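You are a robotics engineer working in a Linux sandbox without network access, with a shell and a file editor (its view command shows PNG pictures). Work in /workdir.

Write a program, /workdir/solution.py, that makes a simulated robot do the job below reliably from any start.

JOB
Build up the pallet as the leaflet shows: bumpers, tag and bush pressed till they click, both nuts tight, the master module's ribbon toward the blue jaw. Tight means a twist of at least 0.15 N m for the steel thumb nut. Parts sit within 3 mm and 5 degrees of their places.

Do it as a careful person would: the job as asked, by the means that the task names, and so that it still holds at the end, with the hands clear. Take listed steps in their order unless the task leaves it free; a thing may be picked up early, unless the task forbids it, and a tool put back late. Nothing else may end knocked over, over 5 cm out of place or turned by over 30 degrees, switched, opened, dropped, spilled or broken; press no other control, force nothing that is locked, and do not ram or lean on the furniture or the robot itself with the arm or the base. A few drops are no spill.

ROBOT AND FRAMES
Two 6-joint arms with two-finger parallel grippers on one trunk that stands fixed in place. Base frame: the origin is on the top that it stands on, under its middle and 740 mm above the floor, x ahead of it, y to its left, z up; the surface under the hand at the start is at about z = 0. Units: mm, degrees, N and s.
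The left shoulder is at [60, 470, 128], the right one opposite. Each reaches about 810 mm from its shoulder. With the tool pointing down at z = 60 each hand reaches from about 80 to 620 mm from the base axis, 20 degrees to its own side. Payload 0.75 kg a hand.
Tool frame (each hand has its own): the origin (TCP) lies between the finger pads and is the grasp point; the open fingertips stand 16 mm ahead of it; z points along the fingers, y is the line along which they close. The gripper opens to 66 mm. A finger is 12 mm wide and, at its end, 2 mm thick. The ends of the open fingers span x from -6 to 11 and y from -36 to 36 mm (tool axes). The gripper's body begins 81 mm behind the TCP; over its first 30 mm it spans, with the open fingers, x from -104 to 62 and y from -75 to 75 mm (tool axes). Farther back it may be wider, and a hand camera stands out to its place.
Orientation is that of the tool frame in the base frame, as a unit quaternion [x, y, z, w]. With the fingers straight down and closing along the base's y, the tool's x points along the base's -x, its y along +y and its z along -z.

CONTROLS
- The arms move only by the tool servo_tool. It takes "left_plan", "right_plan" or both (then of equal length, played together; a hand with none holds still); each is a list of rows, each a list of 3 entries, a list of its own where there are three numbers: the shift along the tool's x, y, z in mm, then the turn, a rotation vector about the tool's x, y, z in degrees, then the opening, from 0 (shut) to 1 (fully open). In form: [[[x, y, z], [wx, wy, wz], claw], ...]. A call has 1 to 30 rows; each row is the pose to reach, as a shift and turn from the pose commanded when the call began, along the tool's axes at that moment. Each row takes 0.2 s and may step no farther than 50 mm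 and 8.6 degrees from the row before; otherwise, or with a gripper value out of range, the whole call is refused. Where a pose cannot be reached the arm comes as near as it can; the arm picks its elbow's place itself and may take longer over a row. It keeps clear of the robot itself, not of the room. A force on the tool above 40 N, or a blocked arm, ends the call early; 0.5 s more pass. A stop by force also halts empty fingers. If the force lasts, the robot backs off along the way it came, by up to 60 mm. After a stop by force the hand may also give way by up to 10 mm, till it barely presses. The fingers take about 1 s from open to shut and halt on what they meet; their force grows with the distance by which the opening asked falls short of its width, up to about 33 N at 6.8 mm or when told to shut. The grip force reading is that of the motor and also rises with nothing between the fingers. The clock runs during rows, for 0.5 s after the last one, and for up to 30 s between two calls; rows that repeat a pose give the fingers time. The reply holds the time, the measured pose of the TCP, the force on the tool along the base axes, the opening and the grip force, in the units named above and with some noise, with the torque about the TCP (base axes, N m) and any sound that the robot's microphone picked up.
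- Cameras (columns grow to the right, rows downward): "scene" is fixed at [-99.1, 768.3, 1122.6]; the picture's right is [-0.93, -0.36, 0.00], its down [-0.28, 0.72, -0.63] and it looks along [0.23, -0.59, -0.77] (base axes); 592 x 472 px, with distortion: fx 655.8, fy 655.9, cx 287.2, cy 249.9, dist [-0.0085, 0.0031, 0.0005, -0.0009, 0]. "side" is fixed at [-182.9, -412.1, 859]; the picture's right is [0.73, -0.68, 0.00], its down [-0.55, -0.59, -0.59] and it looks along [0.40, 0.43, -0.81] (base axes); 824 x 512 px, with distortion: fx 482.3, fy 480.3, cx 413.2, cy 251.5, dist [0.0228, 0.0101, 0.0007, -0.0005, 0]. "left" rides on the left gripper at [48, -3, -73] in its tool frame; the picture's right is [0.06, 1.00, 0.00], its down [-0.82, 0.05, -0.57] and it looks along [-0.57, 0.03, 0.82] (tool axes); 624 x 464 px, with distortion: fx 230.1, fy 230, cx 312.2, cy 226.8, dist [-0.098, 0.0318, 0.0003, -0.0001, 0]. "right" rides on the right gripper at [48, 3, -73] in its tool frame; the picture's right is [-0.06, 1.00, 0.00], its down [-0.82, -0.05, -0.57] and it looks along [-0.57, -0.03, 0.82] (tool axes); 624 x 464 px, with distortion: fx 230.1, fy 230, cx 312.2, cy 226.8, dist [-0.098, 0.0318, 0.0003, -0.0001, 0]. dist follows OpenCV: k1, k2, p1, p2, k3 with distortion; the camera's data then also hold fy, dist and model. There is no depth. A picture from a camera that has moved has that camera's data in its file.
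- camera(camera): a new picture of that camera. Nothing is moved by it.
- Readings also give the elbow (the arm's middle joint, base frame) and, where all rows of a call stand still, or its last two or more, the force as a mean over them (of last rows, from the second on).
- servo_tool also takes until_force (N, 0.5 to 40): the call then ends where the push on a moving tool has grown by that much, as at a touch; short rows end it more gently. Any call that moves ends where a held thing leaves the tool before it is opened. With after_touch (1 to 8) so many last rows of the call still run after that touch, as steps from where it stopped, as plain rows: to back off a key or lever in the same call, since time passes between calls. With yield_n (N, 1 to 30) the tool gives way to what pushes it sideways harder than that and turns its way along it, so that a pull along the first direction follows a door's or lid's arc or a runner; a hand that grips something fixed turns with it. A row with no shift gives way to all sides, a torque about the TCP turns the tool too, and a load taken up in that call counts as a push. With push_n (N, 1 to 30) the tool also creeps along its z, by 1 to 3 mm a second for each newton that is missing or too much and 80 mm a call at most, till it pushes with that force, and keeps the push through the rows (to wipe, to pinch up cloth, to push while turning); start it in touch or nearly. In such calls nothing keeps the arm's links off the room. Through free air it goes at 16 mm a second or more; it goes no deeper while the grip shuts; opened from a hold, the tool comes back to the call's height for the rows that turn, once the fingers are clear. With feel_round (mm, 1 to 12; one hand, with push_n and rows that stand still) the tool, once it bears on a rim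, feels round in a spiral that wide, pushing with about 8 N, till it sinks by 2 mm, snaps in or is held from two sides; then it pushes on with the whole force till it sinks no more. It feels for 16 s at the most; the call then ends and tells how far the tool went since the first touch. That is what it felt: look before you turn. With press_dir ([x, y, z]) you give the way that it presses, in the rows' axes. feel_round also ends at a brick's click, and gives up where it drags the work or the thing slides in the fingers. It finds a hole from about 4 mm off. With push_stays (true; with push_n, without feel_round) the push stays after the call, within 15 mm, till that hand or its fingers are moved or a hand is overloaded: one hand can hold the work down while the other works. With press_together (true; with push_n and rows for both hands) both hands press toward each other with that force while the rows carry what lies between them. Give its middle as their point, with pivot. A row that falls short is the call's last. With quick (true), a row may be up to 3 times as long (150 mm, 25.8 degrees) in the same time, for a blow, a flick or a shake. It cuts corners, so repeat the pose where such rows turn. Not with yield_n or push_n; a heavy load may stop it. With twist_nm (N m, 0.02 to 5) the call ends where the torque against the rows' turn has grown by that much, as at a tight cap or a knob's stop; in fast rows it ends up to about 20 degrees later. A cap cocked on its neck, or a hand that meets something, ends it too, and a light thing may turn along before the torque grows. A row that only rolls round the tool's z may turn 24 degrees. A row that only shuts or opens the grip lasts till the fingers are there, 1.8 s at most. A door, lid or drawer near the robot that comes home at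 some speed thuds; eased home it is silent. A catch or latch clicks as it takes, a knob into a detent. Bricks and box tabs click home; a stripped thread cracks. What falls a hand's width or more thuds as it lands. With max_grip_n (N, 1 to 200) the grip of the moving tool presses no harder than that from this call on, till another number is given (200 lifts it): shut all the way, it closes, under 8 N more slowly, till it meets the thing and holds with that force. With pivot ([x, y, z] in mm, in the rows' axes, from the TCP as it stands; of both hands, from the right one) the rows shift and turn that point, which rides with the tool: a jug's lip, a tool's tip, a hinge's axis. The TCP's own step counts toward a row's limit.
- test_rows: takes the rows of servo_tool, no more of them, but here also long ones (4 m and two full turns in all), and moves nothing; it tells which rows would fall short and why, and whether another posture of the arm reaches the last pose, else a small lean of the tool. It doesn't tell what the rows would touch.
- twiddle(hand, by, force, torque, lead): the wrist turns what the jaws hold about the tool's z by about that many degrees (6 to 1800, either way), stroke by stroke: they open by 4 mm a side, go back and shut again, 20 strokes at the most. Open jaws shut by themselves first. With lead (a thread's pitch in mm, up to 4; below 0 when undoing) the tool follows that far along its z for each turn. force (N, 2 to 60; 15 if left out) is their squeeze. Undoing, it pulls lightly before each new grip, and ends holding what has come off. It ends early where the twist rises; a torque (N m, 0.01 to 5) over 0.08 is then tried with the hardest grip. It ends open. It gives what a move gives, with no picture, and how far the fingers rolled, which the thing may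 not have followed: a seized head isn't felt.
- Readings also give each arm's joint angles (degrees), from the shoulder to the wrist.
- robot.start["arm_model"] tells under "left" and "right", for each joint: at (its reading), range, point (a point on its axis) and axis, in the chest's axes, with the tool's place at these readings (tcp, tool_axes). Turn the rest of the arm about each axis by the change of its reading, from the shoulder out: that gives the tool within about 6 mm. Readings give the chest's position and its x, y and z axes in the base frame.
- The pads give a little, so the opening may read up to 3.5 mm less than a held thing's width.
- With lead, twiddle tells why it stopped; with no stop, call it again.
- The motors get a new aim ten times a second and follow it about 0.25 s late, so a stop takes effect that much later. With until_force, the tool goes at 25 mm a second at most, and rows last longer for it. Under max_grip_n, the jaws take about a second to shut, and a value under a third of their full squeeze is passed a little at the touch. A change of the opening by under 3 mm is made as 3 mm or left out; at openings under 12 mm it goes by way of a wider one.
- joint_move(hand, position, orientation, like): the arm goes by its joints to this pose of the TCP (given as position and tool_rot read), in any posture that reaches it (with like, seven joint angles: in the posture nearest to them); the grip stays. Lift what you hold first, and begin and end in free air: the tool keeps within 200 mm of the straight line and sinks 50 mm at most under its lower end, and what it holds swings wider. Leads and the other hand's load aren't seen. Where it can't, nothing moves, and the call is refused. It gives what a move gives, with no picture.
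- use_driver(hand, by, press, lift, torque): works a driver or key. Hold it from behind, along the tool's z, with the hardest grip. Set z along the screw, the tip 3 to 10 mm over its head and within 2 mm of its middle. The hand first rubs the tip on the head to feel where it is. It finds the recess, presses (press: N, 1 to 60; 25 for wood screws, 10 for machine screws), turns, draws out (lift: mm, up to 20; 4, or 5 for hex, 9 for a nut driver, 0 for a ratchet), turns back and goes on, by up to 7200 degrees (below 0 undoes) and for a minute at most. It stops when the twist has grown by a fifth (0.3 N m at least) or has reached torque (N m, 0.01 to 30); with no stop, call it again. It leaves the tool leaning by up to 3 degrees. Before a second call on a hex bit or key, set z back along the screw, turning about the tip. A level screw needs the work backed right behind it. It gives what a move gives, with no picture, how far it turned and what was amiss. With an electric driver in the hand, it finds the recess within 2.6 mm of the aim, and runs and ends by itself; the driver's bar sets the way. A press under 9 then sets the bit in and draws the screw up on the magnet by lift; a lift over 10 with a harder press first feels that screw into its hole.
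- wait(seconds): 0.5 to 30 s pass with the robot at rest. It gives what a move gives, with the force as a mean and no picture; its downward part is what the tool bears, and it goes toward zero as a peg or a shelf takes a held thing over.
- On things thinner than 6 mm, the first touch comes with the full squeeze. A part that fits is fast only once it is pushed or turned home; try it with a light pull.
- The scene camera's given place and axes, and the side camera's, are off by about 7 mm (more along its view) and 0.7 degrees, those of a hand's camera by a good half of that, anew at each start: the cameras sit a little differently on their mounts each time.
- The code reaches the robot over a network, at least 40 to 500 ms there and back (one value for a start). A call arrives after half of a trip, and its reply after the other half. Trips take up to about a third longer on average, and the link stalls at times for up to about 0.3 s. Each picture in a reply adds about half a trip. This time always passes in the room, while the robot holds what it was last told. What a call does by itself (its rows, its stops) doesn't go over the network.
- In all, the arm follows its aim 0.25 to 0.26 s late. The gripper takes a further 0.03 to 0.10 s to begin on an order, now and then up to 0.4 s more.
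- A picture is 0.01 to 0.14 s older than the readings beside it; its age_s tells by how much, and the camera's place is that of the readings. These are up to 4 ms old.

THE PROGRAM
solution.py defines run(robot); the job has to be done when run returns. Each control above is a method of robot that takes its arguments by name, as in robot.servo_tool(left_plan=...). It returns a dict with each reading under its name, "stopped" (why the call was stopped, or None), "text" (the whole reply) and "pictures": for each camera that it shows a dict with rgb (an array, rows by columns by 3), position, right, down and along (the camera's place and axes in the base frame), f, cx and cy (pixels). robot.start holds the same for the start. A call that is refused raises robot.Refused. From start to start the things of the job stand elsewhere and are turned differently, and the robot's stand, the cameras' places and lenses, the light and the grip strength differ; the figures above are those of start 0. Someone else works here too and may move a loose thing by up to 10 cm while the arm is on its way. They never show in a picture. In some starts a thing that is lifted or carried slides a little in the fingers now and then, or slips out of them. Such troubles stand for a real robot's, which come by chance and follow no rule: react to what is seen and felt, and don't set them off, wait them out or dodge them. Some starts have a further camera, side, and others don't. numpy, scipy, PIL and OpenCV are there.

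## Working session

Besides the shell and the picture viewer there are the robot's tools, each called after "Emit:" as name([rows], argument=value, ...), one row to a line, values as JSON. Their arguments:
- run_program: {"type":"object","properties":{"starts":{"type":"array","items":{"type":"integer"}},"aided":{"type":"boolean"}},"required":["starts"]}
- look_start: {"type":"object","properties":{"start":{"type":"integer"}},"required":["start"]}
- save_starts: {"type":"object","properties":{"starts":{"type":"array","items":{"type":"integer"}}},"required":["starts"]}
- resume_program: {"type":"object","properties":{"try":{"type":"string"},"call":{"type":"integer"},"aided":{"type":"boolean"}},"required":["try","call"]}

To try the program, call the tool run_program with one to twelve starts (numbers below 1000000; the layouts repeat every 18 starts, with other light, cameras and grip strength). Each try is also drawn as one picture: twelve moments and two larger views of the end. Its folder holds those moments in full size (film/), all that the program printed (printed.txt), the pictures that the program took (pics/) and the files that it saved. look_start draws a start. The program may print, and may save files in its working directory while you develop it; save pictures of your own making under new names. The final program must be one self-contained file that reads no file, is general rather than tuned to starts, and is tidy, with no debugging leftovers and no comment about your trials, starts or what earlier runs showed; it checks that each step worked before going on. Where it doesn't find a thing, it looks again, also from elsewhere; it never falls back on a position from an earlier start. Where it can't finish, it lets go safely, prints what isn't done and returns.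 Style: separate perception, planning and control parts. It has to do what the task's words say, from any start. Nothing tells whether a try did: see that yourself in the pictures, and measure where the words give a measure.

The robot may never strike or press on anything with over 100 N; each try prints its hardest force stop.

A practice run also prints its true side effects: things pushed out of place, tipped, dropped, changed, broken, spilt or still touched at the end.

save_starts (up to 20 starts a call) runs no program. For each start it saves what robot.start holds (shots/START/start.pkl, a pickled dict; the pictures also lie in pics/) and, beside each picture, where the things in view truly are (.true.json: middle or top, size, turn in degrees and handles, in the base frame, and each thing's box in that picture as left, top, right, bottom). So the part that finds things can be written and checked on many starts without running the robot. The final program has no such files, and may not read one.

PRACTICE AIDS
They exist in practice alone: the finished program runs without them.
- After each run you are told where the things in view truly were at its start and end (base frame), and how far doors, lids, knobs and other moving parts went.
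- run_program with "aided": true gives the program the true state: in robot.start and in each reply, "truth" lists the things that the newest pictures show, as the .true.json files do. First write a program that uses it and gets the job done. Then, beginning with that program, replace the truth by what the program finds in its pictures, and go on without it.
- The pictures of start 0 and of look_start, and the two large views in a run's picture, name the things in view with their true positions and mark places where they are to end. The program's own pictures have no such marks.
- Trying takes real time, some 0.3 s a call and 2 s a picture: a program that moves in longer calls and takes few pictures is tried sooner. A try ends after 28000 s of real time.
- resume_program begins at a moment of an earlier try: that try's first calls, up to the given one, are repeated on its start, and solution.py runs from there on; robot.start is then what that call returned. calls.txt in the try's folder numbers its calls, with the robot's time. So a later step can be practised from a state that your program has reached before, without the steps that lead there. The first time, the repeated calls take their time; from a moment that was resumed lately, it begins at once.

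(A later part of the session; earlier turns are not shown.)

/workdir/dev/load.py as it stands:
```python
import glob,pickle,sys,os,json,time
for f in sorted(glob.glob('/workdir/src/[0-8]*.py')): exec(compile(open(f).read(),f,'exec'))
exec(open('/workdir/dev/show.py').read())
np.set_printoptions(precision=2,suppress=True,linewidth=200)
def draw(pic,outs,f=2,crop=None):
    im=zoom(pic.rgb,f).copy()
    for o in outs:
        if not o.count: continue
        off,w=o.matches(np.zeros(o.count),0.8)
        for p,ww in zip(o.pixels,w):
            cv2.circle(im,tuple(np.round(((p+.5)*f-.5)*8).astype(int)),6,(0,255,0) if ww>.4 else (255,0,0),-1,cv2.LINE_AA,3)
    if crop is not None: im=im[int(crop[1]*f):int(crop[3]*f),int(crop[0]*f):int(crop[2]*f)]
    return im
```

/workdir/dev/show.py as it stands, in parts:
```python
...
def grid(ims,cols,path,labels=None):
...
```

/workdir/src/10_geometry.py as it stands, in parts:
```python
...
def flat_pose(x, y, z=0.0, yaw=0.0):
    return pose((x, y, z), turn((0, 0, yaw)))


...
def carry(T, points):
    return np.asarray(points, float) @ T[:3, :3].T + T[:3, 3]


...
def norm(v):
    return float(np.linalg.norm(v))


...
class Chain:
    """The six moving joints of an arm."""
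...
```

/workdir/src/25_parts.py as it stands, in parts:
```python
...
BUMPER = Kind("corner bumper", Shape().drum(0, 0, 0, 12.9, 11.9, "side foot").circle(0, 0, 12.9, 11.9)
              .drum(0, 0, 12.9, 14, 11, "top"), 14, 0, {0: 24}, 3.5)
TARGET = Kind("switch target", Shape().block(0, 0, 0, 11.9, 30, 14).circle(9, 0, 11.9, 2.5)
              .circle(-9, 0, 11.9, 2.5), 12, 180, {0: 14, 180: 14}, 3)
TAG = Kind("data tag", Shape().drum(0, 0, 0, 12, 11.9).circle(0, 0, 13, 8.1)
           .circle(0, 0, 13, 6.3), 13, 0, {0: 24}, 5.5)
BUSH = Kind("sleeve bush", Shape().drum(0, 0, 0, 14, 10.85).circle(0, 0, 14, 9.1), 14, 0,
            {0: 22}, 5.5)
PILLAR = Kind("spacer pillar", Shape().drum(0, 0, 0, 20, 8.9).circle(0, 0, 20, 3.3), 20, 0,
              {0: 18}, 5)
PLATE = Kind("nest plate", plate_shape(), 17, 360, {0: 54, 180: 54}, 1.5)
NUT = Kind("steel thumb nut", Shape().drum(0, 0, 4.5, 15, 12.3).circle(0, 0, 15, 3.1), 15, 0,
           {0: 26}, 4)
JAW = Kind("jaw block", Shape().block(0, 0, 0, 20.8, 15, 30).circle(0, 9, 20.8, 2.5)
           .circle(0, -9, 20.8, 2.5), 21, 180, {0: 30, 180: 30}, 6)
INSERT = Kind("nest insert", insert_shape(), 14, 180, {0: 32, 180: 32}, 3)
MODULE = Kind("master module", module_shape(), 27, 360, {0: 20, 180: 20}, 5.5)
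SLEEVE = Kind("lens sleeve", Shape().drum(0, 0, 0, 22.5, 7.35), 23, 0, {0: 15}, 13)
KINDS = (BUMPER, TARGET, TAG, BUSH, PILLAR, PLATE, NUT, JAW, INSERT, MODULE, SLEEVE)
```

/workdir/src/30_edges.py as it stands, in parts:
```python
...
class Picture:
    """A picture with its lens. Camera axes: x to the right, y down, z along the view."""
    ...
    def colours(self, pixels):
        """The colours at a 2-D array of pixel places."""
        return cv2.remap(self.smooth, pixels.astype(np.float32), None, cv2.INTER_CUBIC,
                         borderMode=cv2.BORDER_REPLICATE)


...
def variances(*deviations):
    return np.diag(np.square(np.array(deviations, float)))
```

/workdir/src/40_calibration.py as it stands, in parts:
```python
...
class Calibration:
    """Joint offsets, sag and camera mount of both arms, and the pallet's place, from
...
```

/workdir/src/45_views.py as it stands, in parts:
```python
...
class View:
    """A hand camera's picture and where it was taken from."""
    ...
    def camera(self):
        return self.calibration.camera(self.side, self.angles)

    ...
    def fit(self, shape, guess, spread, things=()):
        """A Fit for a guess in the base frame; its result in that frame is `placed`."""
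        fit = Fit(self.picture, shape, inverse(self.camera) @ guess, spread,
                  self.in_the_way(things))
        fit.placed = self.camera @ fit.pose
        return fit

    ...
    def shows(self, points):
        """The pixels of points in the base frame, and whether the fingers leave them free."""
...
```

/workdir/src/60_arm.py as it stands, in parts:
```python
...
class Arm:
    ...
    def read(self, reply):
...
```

Emit:
run_program(starts=[102,104,105,106,110,111,114,117], aided=true)

```text
start 102: the program ran to its end; ended at 100 s after 50 calls; force stops 0; side effects: none; picture: runs/015_start102/film.png
truly, at the start (base frame, mm): switch target middle [312.0, -215.0, 10.0], turned -28.0 degrees; spacer pillar middle [243.0, 369.0, 14.0], turned -85.0 degrees; spacer pillar middle [235.0, -361.0, 14.0], turned -118.0 degrees; nest plate middle [312.0, 305.0, 13.0], turned -85.0 degrees; nest insert middle [364.0, -259.0, 11.0], turned -118.0 degrees; jaw block middle [332.0, -321.0, 15.0], turned -118.0 degrees; master module middle [301.0, -381.0, 18.0], turned 62.0 degrees; lens sleeve middle [254.0, 240.0, 16.0], turned -85.0 degrees; corner bumper middle [179.0, 364.0, 11.0], turned -85.0 degrees; corner bumper middle [178.0, -331.0, 11.0], turned -118.0 degrees; corner bumper middle [183.0, 306.0, 11.0], turned -85.0 degrees; corner bumper middle [205.0, -280.0, 11.0], turned -118.0 degrees; steel thumb nut middle [248.0, 309.0, 12.0], turned -85.0 degrees; steel thumb nut middle [263.0, -308.0, 12.0], turned -118.0 degrees; data tag middle [189.0, 244.0, 11.0], turned -85.0 degrees; sleeve bush middle [233.0, -225.0, 11.0], turned -118.0 degrees
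truly, at the end (base frame, mm): switch target middle [312.0, -215.0, 10.0], turned -28.0 degrees; spacer pillar middle [243.0, 369.0, 14.0], turned -85.0 degrees; spacer pillar middle [235.0, -361.0, 14.0], turned -118.0 degrees; nest plate middle [312.0, 305.0, 13.0], turned -85.0 degrees; nest insert middle [364.0, -259.0, 11.0], turned -118.0 degrees; jaw block middle [332.0, -321.0, 15.0], turned -118.0 degrees; master module middle [301.0, -381.0, 18.0], turned 62.0 degrees; lens sleeve middle [254.0, 240.0, 16.0], turned -85.0 degrees; corner bumper middle [179.0, 364.0, 11.0], turned -85.0 degrees; corner bumper middle [178.0, -331.0, 11.0], turned -118.0 degrees; corner bumper middle [183.0, 306.0, 11.0], turned -85.0 degrees; corner bumper middle [205.0, -280.0, 11.0], turned -118.0 degrees; steel thumb nut middle [248.0, 309.0, 12.0], turned -85.0 degrees; steel thumb nut middle [263.0, -308.0, 12.0], turned -118.0 degrees; data tag middle [189.0, 244.0, 11.0], turned -85.0 degrees; sleeve bush middle [233.0, -225.0, 11.0], turned -118.0 degrees
[0.985061208274085, 0.9877773595175036]
left found (0.9367355311714781, 358)
True True True True left [-0.13 -0.08  0.26  1.4   1.26 -3.01  0.05  0.13 -4.67  0.05 -1.48  0.09 -0.01 -0.18] [267.06  -2.39 -90.26] None
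right found (0.9470828602064584, 371)
True True True True right [ 0.22 -0.18  0.19  0.6  -0.48  2.57  0.11 -0.   -2.91 -2.41  0.06 -0.27  0.52 -0.14] [273.12   1.65 -89.69] None

start 104: the program ran to its end; ended at 129 s after 52 calls; force stops 0; side effects: none; picture: runs/015_start104/film.png
truly, at the start (base frame, mm): switch target middle [255.0, -123.0, 10.0], turned -31.0 degrees; spacer pillar middle [277.0, 466.0, 14.0], turned -97.0 degrees; spacer pillar middle [171.0, -265.0, 14.0], turned -121.0 degrees; nest plate middle [330.0, 389.0, 13.0], turned -97.0 degrees; nest insert middle [305.0, -170.0, 11.0], turned -121.0 degrees; jaw block middle [269.0, -230.0, 15.0], turned -121.0 degrees; master module middle [235.0, -288.0, 18.0], turned 59.0 degrees; lens sleeve middle [260.0, 337.0, 16.0], turned -97.0 degrees; corner bumper middle [212.0, 474.0, 11.0], turned -97.0 degrees; corner bumper middle [115.0, -232.0, 11.0], turned -121.0 degrees; corner bumper middle [205.0, 417.0, 11.0], turned -97.0 degrees; corner bumper middle [145.0, -182.0, 11.0], turned -121.0 degrees; steel thumb nut middle [269.0, 406.0, 12.0], turned -97.0 degrees; steel thumb nut middle [202.0, -213.0, 12.0], turned -121.0 degrees; data tag middle [197.0, 355.0, 11.0], turned -97.0 degrees; sleeve bush middle [176.0, -129.0, 11.0], turned -121.0 degrees
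truly, at the end (base frame, mm): switch target middle [255.0, -123.0, 10.0], turned -31.0 degrees; spacer pillar middle [277.0, 466.0, 14.0], turned -97.0 degrees; spacer pillar middle [171.0, -265.0, 14.0], turned -121.0 degrees; nest plate middle [330.0, 389.0, 13.0], turned -97.0 degrees; nest insert middle [305.0, -170.0, 11.0], turned -121.0 degrees; jaw block middle [269.0, -230.0, 15.0], turned -121.0 degrees; master module middle [235.0, -288.0, 18.0], turned 59.0 degrees; lens sleeve middle [260.0, 337.0, 16.0], turned -97.0 degrees; corner bumper middle [212.0, 474.0, 11.0], turned -97.0 degrees; corner bumper middle [115.0, -232.0, 11.0], turned -121.0 degrees; corner bumper middle [205.0, 417.0, 11.0], turned -97.0 degrees; corner bumper middle [145.0, -182.0, 11.0], turned -121.0 degrees; steel thumb nut middle [269.0, 406.0, 12.0], turned -97.0 degrees; steel thumb nut middle [202.0, -213.0, 12.0], turned -121.0 degrees; data tag middle [197.0, 355.0, 11.0], turned -97.0 degrees; sleeve bush middle [176.0, -129.0, 11.0], turned -121.0 degrees
[0.9444409606097774, 0.9452939361668092]
left found (0.8847165277313879, 346)
True True True True left [-0.09 -0.06 -0.38  1.01 -0.66  1.96  0.1   0.3  -0.5  -1.03  5.04 -0.11  0.04  0.04] [277.19  97.62 -89.8 ] None
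right found (0.7718703420105079, 334)
True True True True right [ 0.49  0.18  0.35 -1.83 -0.79  2.3   0.12 -0.11  1.13 -2.43  0.22 -0.05  0.24 -0.06] [277.28  98.63 -89.85] None

start 105: the program ran to its end; ended at 112 s after 50 calls; force stops 0; side effects: none; picture: runs/015_start105/film.png
truly, at the start (base frame, mm): switch target middle [249.0, -308.0, 10.0], turned 19.0 degrees; spacer pillar middle [197.0, 246.0, 14.0], turned -69.0 degrees; spacer pillar middle [301.0, -465.0, 14.0], turned -71.0 degrees; nest plate middle [281.0, 203.0, 13.0], turned -69.0 degrees; nest insert middle [317.0, -301.0, 11.0], turned -71.0 degrees; jaw block middle [339.0, -368.0, 15.0], turned -71.0 degrees; master module middle [361.0, -431.0, 18.0], turned 109.0 degrees; lens sleeve middle [244.0, 125.0, 16.0], turned -69.0 degrees; corner bumper middle [136.0, 223.0, 11.0], turned -69.0 degrees; corner bumper middle [240.0, -485.0, 11.0], turned -71.0 degrees; corner bumper middle [157.0, 169.0, 11.0], turned -69.0 degrees; corner bumper middle [221.0, -430.0, 11.0], turned -71.0 degrees; steel thumb nut middle [219.0, 190.0, 12.0], turned -69.0 degrees; steel thumb nut middle [282.0, -408.0, 12.0], turned -71.0 degrees; data tag middle [179.0, 111.0, 11.0], turned -69.0 degrees; sleeve bush middle [201.0, -372.0, 11.0], turned -71.0 degrees
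truly, at the end (base frame, mm): switch target middle [249.0, -308.0, 10.0], turned 19.0 degrees; spacer pillar middle [197.0, 246.0, 14.0], turned -69.0 degrees; spacer pillar middle [301.0, -465.0, 14.0], turned -71.0 degrees; nest plate middle [281.0, 203.0, 13.0], turned -69.0 degrees; nest insert middle [317.0, -301.0, 11.0], turned -71.0 degrees; jaw block middle [339.0, -368.0, 15.0], turned -71.0 degrees; master module middle [361.0, -431.0, 18.0], turned 109.0 degrees; lens sleeve middle [244.0, 125.0, 16.0], turned -69.0 degrees; corner bumper middle [136.0, 223.0, 11.0], turned -69.0 degrees; corner bumper middle [240.0, -485.0, 11.0], turned -71.0 degrees; corner bumper middle [157.0, 169.0, 11.0], turned -69.0 degrees; corner bumper middle [221.0, -430.0, 11.0], turned -71.0 degrees; steel thumb nut middle [219.0, 190.0, 12.0], turned -69.0 degrees; steel thumb nut middle [282.0, -408.0, 12.0], turned -71.0 degrees; data tag middle [179.0, 111.0, 11.0], turned -69.0 degrees; sleeve bush middle [201.0, -372.0, 11.0], turned -71.0 degrees
[0.8881855794265936, 0.9646253264511071]
left found (0.7896491706927514, 366)
True True True True left [-0.8  -0.04  0.08  2.05 -0.02 -1.6   0.09  0.1   4.19  1.11  2.61 -0.18  0.13 -0.01] [ 276.74 -101.02  -89.76] None
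right found (0.9319442198489855, 345)
True True True True right [-1.7  -0.48  0.37  4.32  0.41  3.88  0.35 -0.06 -3.15  0.51  0.82 -0.23 -0.19 -0.07] [275.28 -99.05 -90.19] None

start 106: the program ran to its end; ended at 114 s after 50 calls; force stops 0; side effects: none; picture: runs/015_start106/film.png
truly, at the start (base frame, mm): switch target middle [286.0, -202.0, 10.0], turned -2.0 degrees; spacer pillar middle [216.0, 290.0, 14.0], turned -115.0 degrees; spacer pillar middle [281.0, -367.0, 14.0], turned -92.0 degrees; nest plate middle [244.0, 200.0, 13.0], turned -115.0 degrees; nest insert middle [352.0, -218.0, 11.0], turned -92.0 degrees; jaw block middle [351.0, -288.0, 15.0], turned -92.0 degrees; master module middle [349.0, -355.0, 18.0], turned 88.0 degrees; lens sleeve middle [161.0, 172.0, 16.0], turned -115.0 degrees; corner bumper middle [157.0, 317.0, 11.0], turned -115.0 degrees; corner bumper middle [216.0, -365.0, 11.0], turned -92.0 degrees; corner bumper middle [132.0, 265.0, 11.0], turned -115.0 degrees; corner bumper middle [218.0, -307.0, 11.0], turned -92.0 degrees; steel thumb nut middle [191.0, 236.0, 12.0], turned -115.0 degrees; steel thumb nut middle [283.0, -307.0, 12.0], turned -92.0 degrees; data tag middle [106.0, 208.0, 11.0], turned -115.0 degrees; sleeve bush middle [220.0, -245.0, 11.0], turned -92.0 degrees
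truly, at the end (base frame, mm): switch target middle [286.0, -202.0, 10.0], turned -2.0 degrees; spacer pillar middle [216.0, 290.0, 14.0], turned -115.0 degrees; spacer pillar middle [281.0, -367.0, 14.0], turned -92.0 degrees; nest plate middle [244.0, 200.0, 13.0], turned -115.0 degrees; nest insert middle [352.0, -218.0, 11.0], turned -92.0 degrees; jaw block middle [351.0, -288.0, 15.0], turned -92.0 degrees; master module middle [349.0, -355.0, 18.0], turned 88.0 degrees; lens sleeve middle [161.0, 172.0, 16.0], turned -115.0 degrees; corner bumper middle [157.0, 317.0, 11.0], turned -115.0 degrees; corner bumper middle [216.0, -365.0, 11.0], turned -92.0 degrees; corner bumper middle [132.0, 265.0, 11.0], turned -115.0 degrees; corner bumper middle [218.0, -307.0, 11.0], turned -92.0 degrees; steel thumb nut middle [191.0, 236.0, 12.0], turned -115.0 degrees; steel thumb nut middle [283.0, -307.0, 12.0], turned -92.0 degrees; data tag middle [106.0, 208.0, 11.0], turned -115.0 degrees; sleeve bush middle [220.0, -245.0, 11.0], turned -92.0 degrees
[0.9433169632760451, 0.9735082307536455]
left found (0.9025976411079695, 399)
True True True True left [-0.68  0.17 -0.15  1.61  0.96 -2.34  0.08  0.35  0.46  2.05  1.86 -0.13  0.14 -0.12] [224.1  -51.55 -89.84] None
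right found (0.9399048648534531, 354)
True True True True right [-1.7  -0.71  0.49  4.16  1.27 -0.64  0.29 -0.14 -5.13 -1.3   0.57 -0.09  0.17 -0.46] [222.82 -49.11 -90.29] None

start 110: the program crashed; ended at 0 s after 0 calls; force stops 0; side effects: none; picture: runs/015_start110/film.png
truly, at the start (base frame, mm): switch target middle [249.0, -205.0, 10.0], turned 6.0 degrees; spacer pillar middle [165.0, 294.0, 14.0], turned -68.0 degrees; spacer pillar middle [267.0, -369.0, 14.0], turned -84.0 degrees; nest plate middle [250.0, 253.0, 13.0], turned -68.0 degrees; nest insert middle [317.0, -213.0, 11.0], turned -84.0 degrees; jaw block middle [325.0, -282.0, 15.0], turned -84.0 degrees; master module middle [333.0, -349.0, 18.0], turned 96.0 degrees; lens sleeve middle [214.0, 174.0, 16.0], turned -68.0 degrees; corner bumper middle [105.0, 270.0, 11.0], turned -68.0 degrees; corner bumper middle [203.0, -377.0, 11.0], turned -84.0 degrees; corner bumper middle [127.0, 216.0, 11.0], turned -68.0 degrees; corner bumper middle [196.0, -319.0, 11.0], turned -84.0 degrees; steel thumb nut middle [188.0, 239.0, 12.0], turned -68.0 degrees; steel thumb nut middle [261.0, -310.0, 12.0], turned -84.0 degrees; data tag middle [150.0, 159.0, 11.0], turned -68.0 degrees; sleeve bush middle [189.0, -257.0, 11.0], turned -84.0 degrees
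truly, at the end (base frame, mm): switch target middle [249.0, -205.0, 10.0], turned 6.0 degrees; spacer pillar middle [165.0, 294.0, 14.0], turned -68.0 degrees; spacer pillar middle [267.0, -369.0, 14.0], turned -84.0 degrees; nest plate middle [250.0, 253.0, 13.0], turned -68.0 degrees; nest insert middle [317.0, -213.0, 11.0], turned -84.0 degrees; jaw block middle [325.0, -282.0, 15.0], turned -84.0 degrees; master module middle [333.0, -349.0, 18.0], turned 96.0 degrees; lens sleeve middle [214.0, 174.0, 16.0], turned -68.0 degrees; corner bumper middle [105.0, 270.0, 11.0], turned -68.0 degrees; corner bumper middle [203.0, -377.0, 11.0], turned -84.0 degrees; corner bumper middle [127.0, 216.0, 11.0], turned -68.0 degrees; corner bumper middle [196.0, -319.0, 11.0], turned -84.0 degrees; steel thumb nut middle [188.0, 239.0, 12.0], turned -68.0 degrees; steel thumb nut middle [261.0, -310.0, 12.0], turned -84.0 degrees; data tag middle [150.0, 159.0, 11.0], turned -68.0 degrees; sleeve bush middle [189.0, -257.0, 11.0], turned -84.0 degrees
[0.8800452136437638, 0.9786950977150808]
Traceback (most recent call last):
  File "solution.py", line 1004, in run
    try: main(robot)
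         ~~~~^^^^^^^
  File "solution.py", line 1025, in main
    cal.expect_pallet(max(fits,key=lambda f:f.count).placed); c=cal.pallet[:3,3]
                      ~~~^^^^^^^^^^^^^^^^^^^^^^^^^^^
ValueError: max() iterable argument is empty

start 111: the program ran to its end; ended at 121 s after 50 calls; force stops 0; side effects: none; picture: runs/015_start111/film.png
truly, at the start (base frame, mm): switch target middle [239.0, -94.0, 10.0], turned 7.0 degrees; spacer pillar middle [331.0, 481.0, 14.0], turned -102.0 degrees; spacer pillar middle [257.0, -258.0, 14.0], turned -83.0 degrees; nest plate middle [379.0, 400.0, 13.0], turned -102.0 degrees; nest insert middle [307.0, -101.0, 11.0], turned -83.0 degrees; jaw block middle [315.0, -171.0, 15.0], turned -83.0 degrees; master module middle [323.0, -238.0, 18.0], turned 97.0 degrees; lens sleeve middle [305.0, 354.0, 16.0], turned -102.0 degrees; corner bumper middle [268.0, 494.0, 11.0], turned -102.0 degrees; corner bumper middle [193.0, -266.0, 11.0], turned -83.0 degrees; corner bumper middle [256.0, 437.0, 11.0], turned -102.0 degrees; corner bumper middle [186.0, -208.0, 11.0], turned -83.0 degrees; steel thumb nut middle [319.0, 422.0, 12.0], turned -102.0 degrees; steel thumb nut middle [251.0, -199.0, 12.0], turned -83.0 degrees; data tag middle [244.0, 377.0, 11.0], turned -102.0 degrees; sleeve bush middle [179.0, -146.0, 11.0], turned -83.0 degrees
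truly, at the end (base frame, mm): switch target middle [239.0, -94.0, 10.0], turned 7.0 degrees; spacer pillar middle [331.0, 481.0, 14.0], turned -102.0 degrees; spacer pillar middle [257.0, -258.0, 14.0], turned -83.0 degrees; nest plate middle [379.0, 400.0, 13.0], turned -102.0 degrees; nest insert middle [307.0, -101.0, 11.0], turned -83.0 degrees; jaw block middle [315.0, -171.0, 15.0], turned -83.0 degrees; master module middle [323.0, -238.0, 18.0], turned 97.0 degrees; lens sleeve middle [305.0, 354.0, 16.0], turned -102.0 degrees; corner bumper middle [268.0, 494.0, 11.0], turned -102.0 degrees; corner bumper middle [193.0, -266.0, 11.0], turned -83.0 degrees; corner bumper middle [256.0, 437.0, 11.0], turned -102.0 degrees; corner bumper middle [186.0, -208.0, 11.0], turned -83.0 degrees; steel thumb nut middle [319.0, 422.0, 12.0], turned -102.0 degrees; steel thumb nut middle [251.0, -199.0, 12.0], turned -83.0 degrees; data tag middle [244.0, 377.0, 11.0], turned -102.0 degrees; sleeve bush middle [179.0, -146.0, 11.0], turned -83.0 degrees
[0.9858431357857196, 0.986218629066238]
left found (0.945522746158596, 330)
True True True True left [ 0.24  0.05  0.01 -1.57 -0.09 -1.67  0.01  0.1   0.54 -1.14 -0.01  0.33 -0.02  0.32] [277.3  102.02 -89.8 ] None
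right found (0.7694659234589092, 331)
True True True True right [-0.03  0.07 -0.06 -0.33  1.18  2.81  0.    0.17 -0.21 -0.79  0.52  0.01  0.07  0.21] [272.93  99.23 -90.38] None

start 114: the program ran to its end; ended at 105 s after 51 calls; force stops 0; side effects: none; picture: runs/015_start114/film.png
truly, at the start (base frame, mm): switch target middle [244.0, -126.0, 10.0], turned 25.0 degrees; spacer pillar middle [267.0, 459.0, 14.0], turned -90.0 degrees; spacer pillar middle [313.0, -276.0, 14.0], turned -65.0 degrees; nest plate middle [331.0, 390.0, 13.0], turned -90.0 degrees; nest insert middle [311.0, -112.0, 11.0], turned -65.0 degrees; jaw block middle [340.0, -176.0, 15.0], turned -65.0 degrees; master module middle [368.0, -237.0, 18.0], turned 115.0 degrees; lens sleeve middle [268.0, 329.0, 16.0], turned -90.0 degrees; corner bumper middle [202.0, 459.0, 11.0], turned -90.0 degrees; corner bumper middle [254.0, -303.0, 11.0], turned -65.0 degrees; corner bumper middle [203.0, 401.0, 11.0], turned -90.0 degrees; corner bumper middle [230.0, -251.0, 11.0], turned -65.0 degrees; steel thumb nut middle [268.0, 399.0, 12.0], turned -90.0 degrees; steel thumb nut middle [288.0, -222.0, 12.0], turned -65.0 degrees; data tag middle [203.0, 339.0, 11.0], turned -90.0 degrees; sleeve bush middle [204.0, -194.0, 11.0], turned -65.0 degrees
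truly, at the end (base frame, mm): switch target middle [244.0, -126.0, 10.0], turned 25.0 degrees; spacer pillar middle [267.0, 459.0, 14.0], turned -90.0 degrees; spacer pillar middle [313.0, -276.0, 14.0], turned -65.0 degrees; nest plate middle [331.0, 390.0, 13.0], turned -90.0 degrees; nest insert middle [311.0, -112.0, 11.0], turned -65.0 degrees; jaw block middle [340.0, -176.0, 15.0], turned -65.0 degrees; master module middle [368.0, -237.0, 18.0], turned 115.0 degrees; lens sleeve middle [268.0, 329.0, 16.0], turned -90.0 degrees; corner bumper middle [202.0, 459.0, 11.0], turned -90.0 degrees; corner bumper middle [254.0, -303.0, 11.0], turned -65.0 degrees; corner bumper middle [203.0, 401.0, 11.0], turned -90.0 degrees; corner bumper middle [230.0, -251.0, 11.0], turned -65.0 degrees; steel thumb nut middle [268.0, 399.0, 12.0], turned -90.0 degrees; steel thumb nut middle [288.0, -222.0, 12.0], turned -65.0 degrees; data tag middle [203.0, 339.0, 11.0], turned -90.0 degrees; sleeve bush middle [204.0, -194.0, 11.0], turned -65.0 degrees
[0.9539950958971524, 0.9680964349780296]
left found (0.9442487491707251, 344)
True True True True left [ 0.02  0.12 -0.31  0.99 -1.66  2.17 -0.01  0.05  2.45 -1.81  5.4  -0.65  0.61  0.23] [280.18  97.03 -90.33] None
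right found (0.7775053066233645, 368)
True True True True right [ 0.86  0.55 -0.03 -4.26 -0.57 -0.88  0.17  0.15 -4.04 -1.56 -1.51 -0.37 -0.23 -0.14] [280.68  96.03 -90.2 ] None

start 117: the program ran to its end; ended at 104 s after 50 calls; force stops 0; side effects: none; picture: runs/015_start117/film.png
truly, at the start (base frame, mm): switch target middle [279.0, -217.0, 10.0], turned 2.0 degrees; spacer pillar middle [298.0, 333.0, 14.0], turned -110.0 degrees; spacer pillar middle [285.0, -382.0, 14.0], turned -88.0 degrees; nest plate middle [333.0, 246.0, 13.0], turned -110.0 degrees; nest insert middle [347.0, -229.0, 11.0], turned -88.0 degrees; jaw block middle [349.0, -299.0, 15.0], turned -88.0 degrees; master module middle [351.0, -366.0, 18.0], turned 92.0 degrees; lens sleeve middle [253.0, 211.0, 16.0], turned -110.0 degrees; corner bumper middle [236.0, 355.0, 11.0], turned -110.0 degrees; corner bumper middle [220.0, -384.0, 11.0], turned -88.0 degrees; corner bumper middle [217.0, 301.0, 11.0], turned -110.0 degrees; corner bumper middle [218.0, -326.0, 11.0], turned -88.0 degrees; steel thumb nut middle [277.0, 277.0, 12.0], turned -110.0 degrees; steel thumb nut middle [283.0, -322.0, 12.0], turned -88.0 degrees; data tag middle [195.0, 243.0, 11.0], turned -110.0 degrees; sleeve bush middle [216.0, -264.0, 11.0], turned -88.0 degrees
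truly, at the end (base frame, mm): switch target middle [279.0, -217.0, 10.0], turned 2.0 degrees; spacer pillar middle [298.0, 333.0, 14.0], turned -110.0 degrees; spacer pillar middle [285.0, -382.0, 14.0], turned -88.0 degrees; nest plate middle [333.0, 246.0, 13.0], turned -110.0 degrees; nest insert middle [347.0, -229.0, 11.0], turned -88.0 degrees; jaw block middle [349.0, -299.0, 15.0], turned -88.0 degrees; master module middle [351.0, -366.0, 18.0], turned 92.0 degrees; lens sleeve middle [253.0, 211.0, 16.0], turned -110.0 degrees; corner bumper middle [236.0, 355.0, 11.0], turned -110.0 degrees; corner bumper middle [220.0, -384.0, 11.0], turned -88.0 degrees; corner bumper middle [217.0, 301.0, 11.0], turned -110.0 degrees; corner bumper middle [218.0, -326.0, 11.0], turned -88.0 degrees; steel thumb nut middle [277.0, 277.0, 12.0], turned -110.0 degrees; steel thumb nut middle [283.0, -322.0, 12.0], turned -88.0 degrees; data tag middle [195.0, 243.0, 11.0], turned -110.0 degrees; sleeve bush middle [216.0, -264.0, 11.0], turned -88.0 degrees
[0.9537983242602214, 0.9583503870066383]
left found (0.9438841456101401, 353)
True True True True left [ 0.91  0.32 -0.14 -3.86  1.47 -1.61  0.06  0.2   2.39  1.08  5.8   0.09 -0.15 -0.12] [272.57   4.17 -89.97] None
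right found (0.9437054705029763, 352)
True True True True right [ 1.66  0.46 -0.61 -2.12 -1.39  2.41 -0.01  0.42 -1.32  1.59 -0.22  0.12 -0.05 -0.06] [273.63   2.7  -89.36] None
```

```bash
cd /workdir; cat > dev/data15.py <<'E'
exec(open('/workdir/dev/load.py').read())
def load15():
    D=[]
    for d in sorted(glob.glob('/workdir/runs/015_start*')):
        L=pickle.load(open(d+'/log.pkl','rb'))
        if not L: continue
        z=L[-1]; chains={h:Chain(z['model'][h],np.array([0,0,128.])) for h in ('left','right')}
        cal=Calibration(chains,z['mounts']); cal.values=z['cal']
        for e in L:
            if e['call']=='camera':
                D.append(dict(start=int(d[-3:]),tag=e['tag'],side=e['side'],truth=z['truth0'],cal=cal,make=lambda e=e,cal=cal:View(Picture(e['reply']['pictures'][e['side']]),cal,e['side'],e['angles'],e['width']),rgb=e['reply']['pictures'][e['side']]['rgb'][:,:,:3]))
    return D
E
python3 - <<'E'
exec(open('/workdir/dev/data15.py').read())
D=[d for d in load15() if d['tag']=='survey']
grid([d['rgb'][:260,130:500] for k,d in enumerate(D) if k%3!=0],4,'/tmp/a.png',[d['start'] for k,d in enumerate(D) if k%3!=0])
E
```

```text
(no output)
```

View /tmp/a.png

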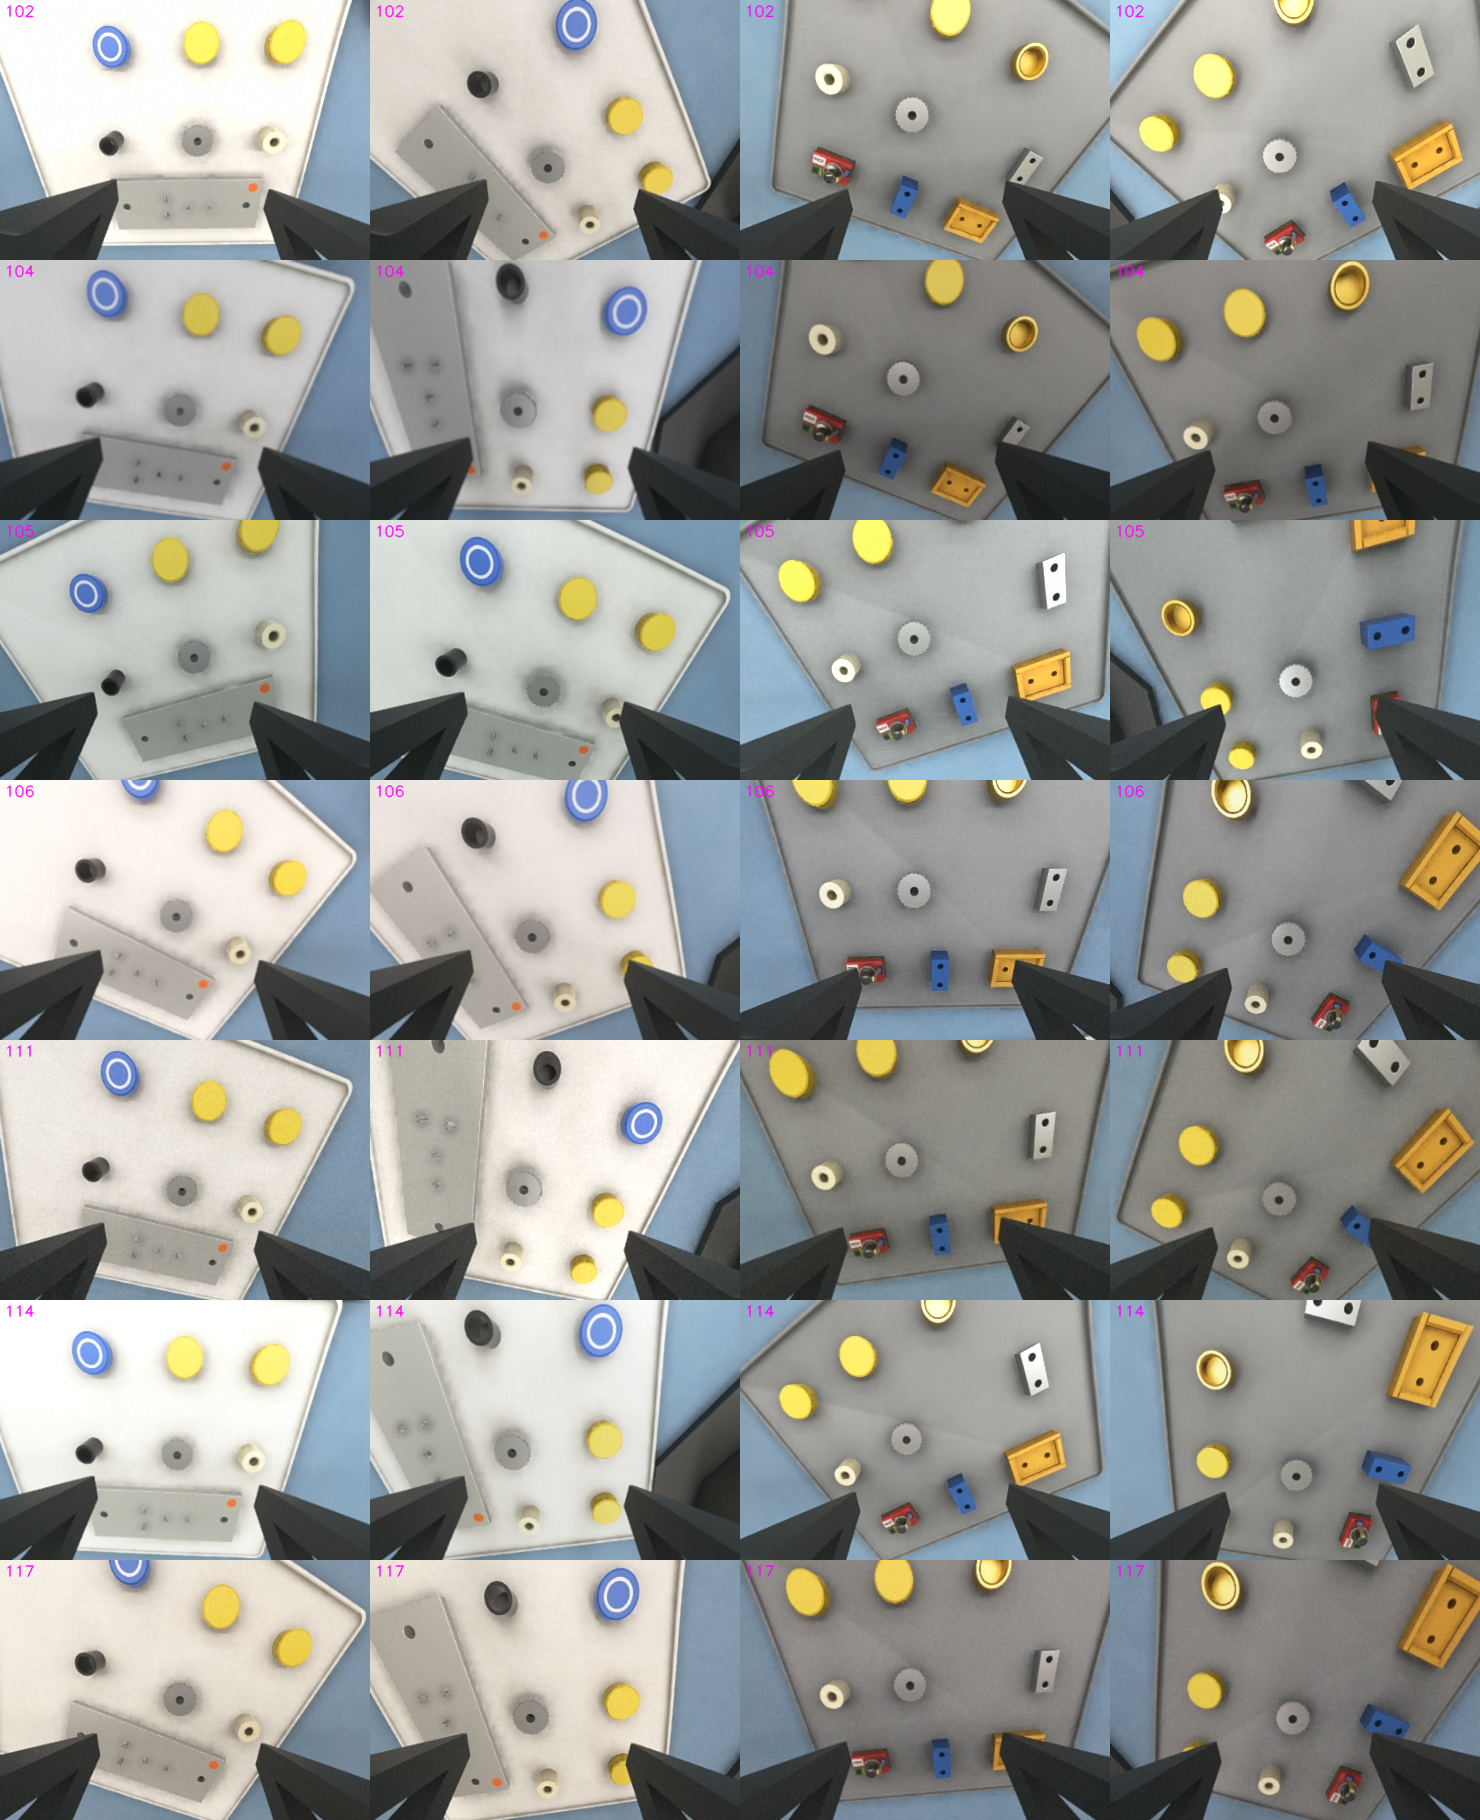

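```bash
cd /workdir; cat > dev/stats15.py <<'E'
exec(open('/workdir/dev/data15.py').read())
FACE={BUMPER:(14,6),TAG:(13,10),BUSH:(14,10),PILLAR:(20,6),NUT:(15,8),SLEEVE:(22.5,6),TARGET:(12,4),JAW:(21,4),INSERT:(9.8,5),MODULE:(11,9.5),PLATE:(8,24)}
D=[d for d in load15() if d['tag']]; S={k:[] for k in KINDS}; ims={k:[] for k in KINDS}
for d in D:
    v=d['make']()
    for t in d['truth']:
        K=[k for k in KINDS if k.name==t['name']][0]; W=flat_pose(*t['centre'][:2],4,t['yaw'])
        h,r=FACE[K]; a=np.arange(12)*np.pi/6; P=np.c_[r*np.cos(a),r*np.sin(a),np.full(12,h)]
        if not v.shows(carry(W,P*[1.5,1.5,1]))[1].all() or norm(W[:3,3]-v.camera[:3,3])>300: continue
        f=v.fit(K.shape,W,variances(4,4,2,.5,.5,2 if K.period else .1))
        u,_=v.shows(carry(f.placed,P)); c=np.median(v.picture.colours(u[None])[0],0)
        S[K].append(np.r_[f.support,f.count,f.placed[:3,3]-W[:3,3],(c[0]-c[2])/c.sum(),(c[1]-(c[0]+c[2])/2)/c.sum(),c.mean()])
        if f.count:
            m=u.mean(0); R=70 if K is PLATE else 26
            im=draw(v.picture,[f.outline],3 if R<30 else 1.114); z=3 if R<30 else 1.114
            ims[K].append((f.support,cv2.getRectSubPix(im,(156,156),tuple((m+.5)*z))))
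for K,s in S.items():
    s=np.array(s); print('%-16s'%K.name,len(s),'sup',np.percentile(s[:,0],(0,10,50)),'n',np.percentile(s[:,1],(0,50)),'dz',np.percentile(s[:,4],(0,50,100)),'dxy',np.abs(s[:,2:4]).max().round(1),'tint',np.percentile(s[:,5],(0,5,50,100)),np.percentile(s[:,6],(0,50,100)),'v',np.percentile(s[:,7],(0,100)).round())
G=[];lab=[]
for K in KINDS:
    l=sorted(ims[K],key=lambda x:x[0])
    for k in (0,1,len(l)//2): G.append(l[k][1]); lab.append('%.2f'%l[k][0])
grid(G,9,'/tmp/a.png',lab)
E
python3 dev/stats15.py
```

```text
corner bumper    92 sup [0.49 0.58 0.69] n [58. 89.] dz [-1.32  0.93  2.75] dxy 11.7 tint [0.15 0.19 0.26 0.37] [0.07 0.1  0.13] v [140. 222.]
switch target    29 sup [0.76 0.82 0.88] n [37. 65.] dz [-3.2  -0.5   1.42] dxy 6.0 tint [-0.    0.    0.02  0.03] [-0.    0.    0.01] v [107. 255.]
data tag         16 sup [0.76 0.78 0.85] n [ 65. 106.] dz [-1.1  -0.34  0.88] dxy 8.5 tint [-0.31 -0.3  -0.25 -0.23] [-0.06 -0.05 -0.04] v [124. 174.]
sleeve bush      9 sup [0.82 0.83 0.89] n [53. 73.] dz [-2.68 -1.81 -1.06] dxy 6.0 tint [0.09 0.11 0.21 0.25] [0.03 0.05 0.07] v [166. 224.]
spacer pillar    59 sup [0.6  0.68 0.78] n [37. 54.] dz [-2.47 -0.4   1.63] dxy 11.6 tint [0.   0.02 0.06 0.09] [0.   0.02 0.03] v [178. 254.]
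nest plate       21 sup [0.51 0.58 0.74] n [176. 206.] dz [-3.42 -0.5   3.83] dxy 10.7 tint [-0.01 -0.01  0.02  0.04] [-0.    0.01  0.01] v [134. 215.]
steel thumb nut  71 sup [0.48 0.55 0.67] n [41. 69.] dz [-5.19 -1.08  3.29] dxy 10.6 tint [-0.01 -0.01  0.02  0.04] [-0.    0.    0.01] v [112. 252.]
jaw block        25 sup [0.71 0.78 0.89] n [42. 70.] dz [-2.87 -0.73  1.04] dxy 6.7 tint [-0.33 -0.32 -0.31 -0.25] [-0.04 -0.04 -0.03] v [ 81. 165.]
nest insert      28 sup [0.8  0.83 0.91] n [53.  93.5] dz [-2.73 -0.08  1.45] dxy 6.0 tint [0.24 0.29 0.35 0.38] [0.03 0.05 0.06] v [108. 180.]
master module    30 sup [0.5  0.55 0.66] n [63.  82.5] dz [-1.98 -0.06  2.97] dxy 6.8 tint [0.15 0.16 0.22 0.35] [-0.15 -0.06 -0.02] v [ 57. 120.]
lens sleeve      33 sup [0.8  0.84 0.9 ] n [26. 40.] dz [-2.35 -0.62  1.54] dxy 11.2 tint [-0.02 -0.02  0.02  0.04] [-0.01 -0.    0.01] v [41. 82.]
```

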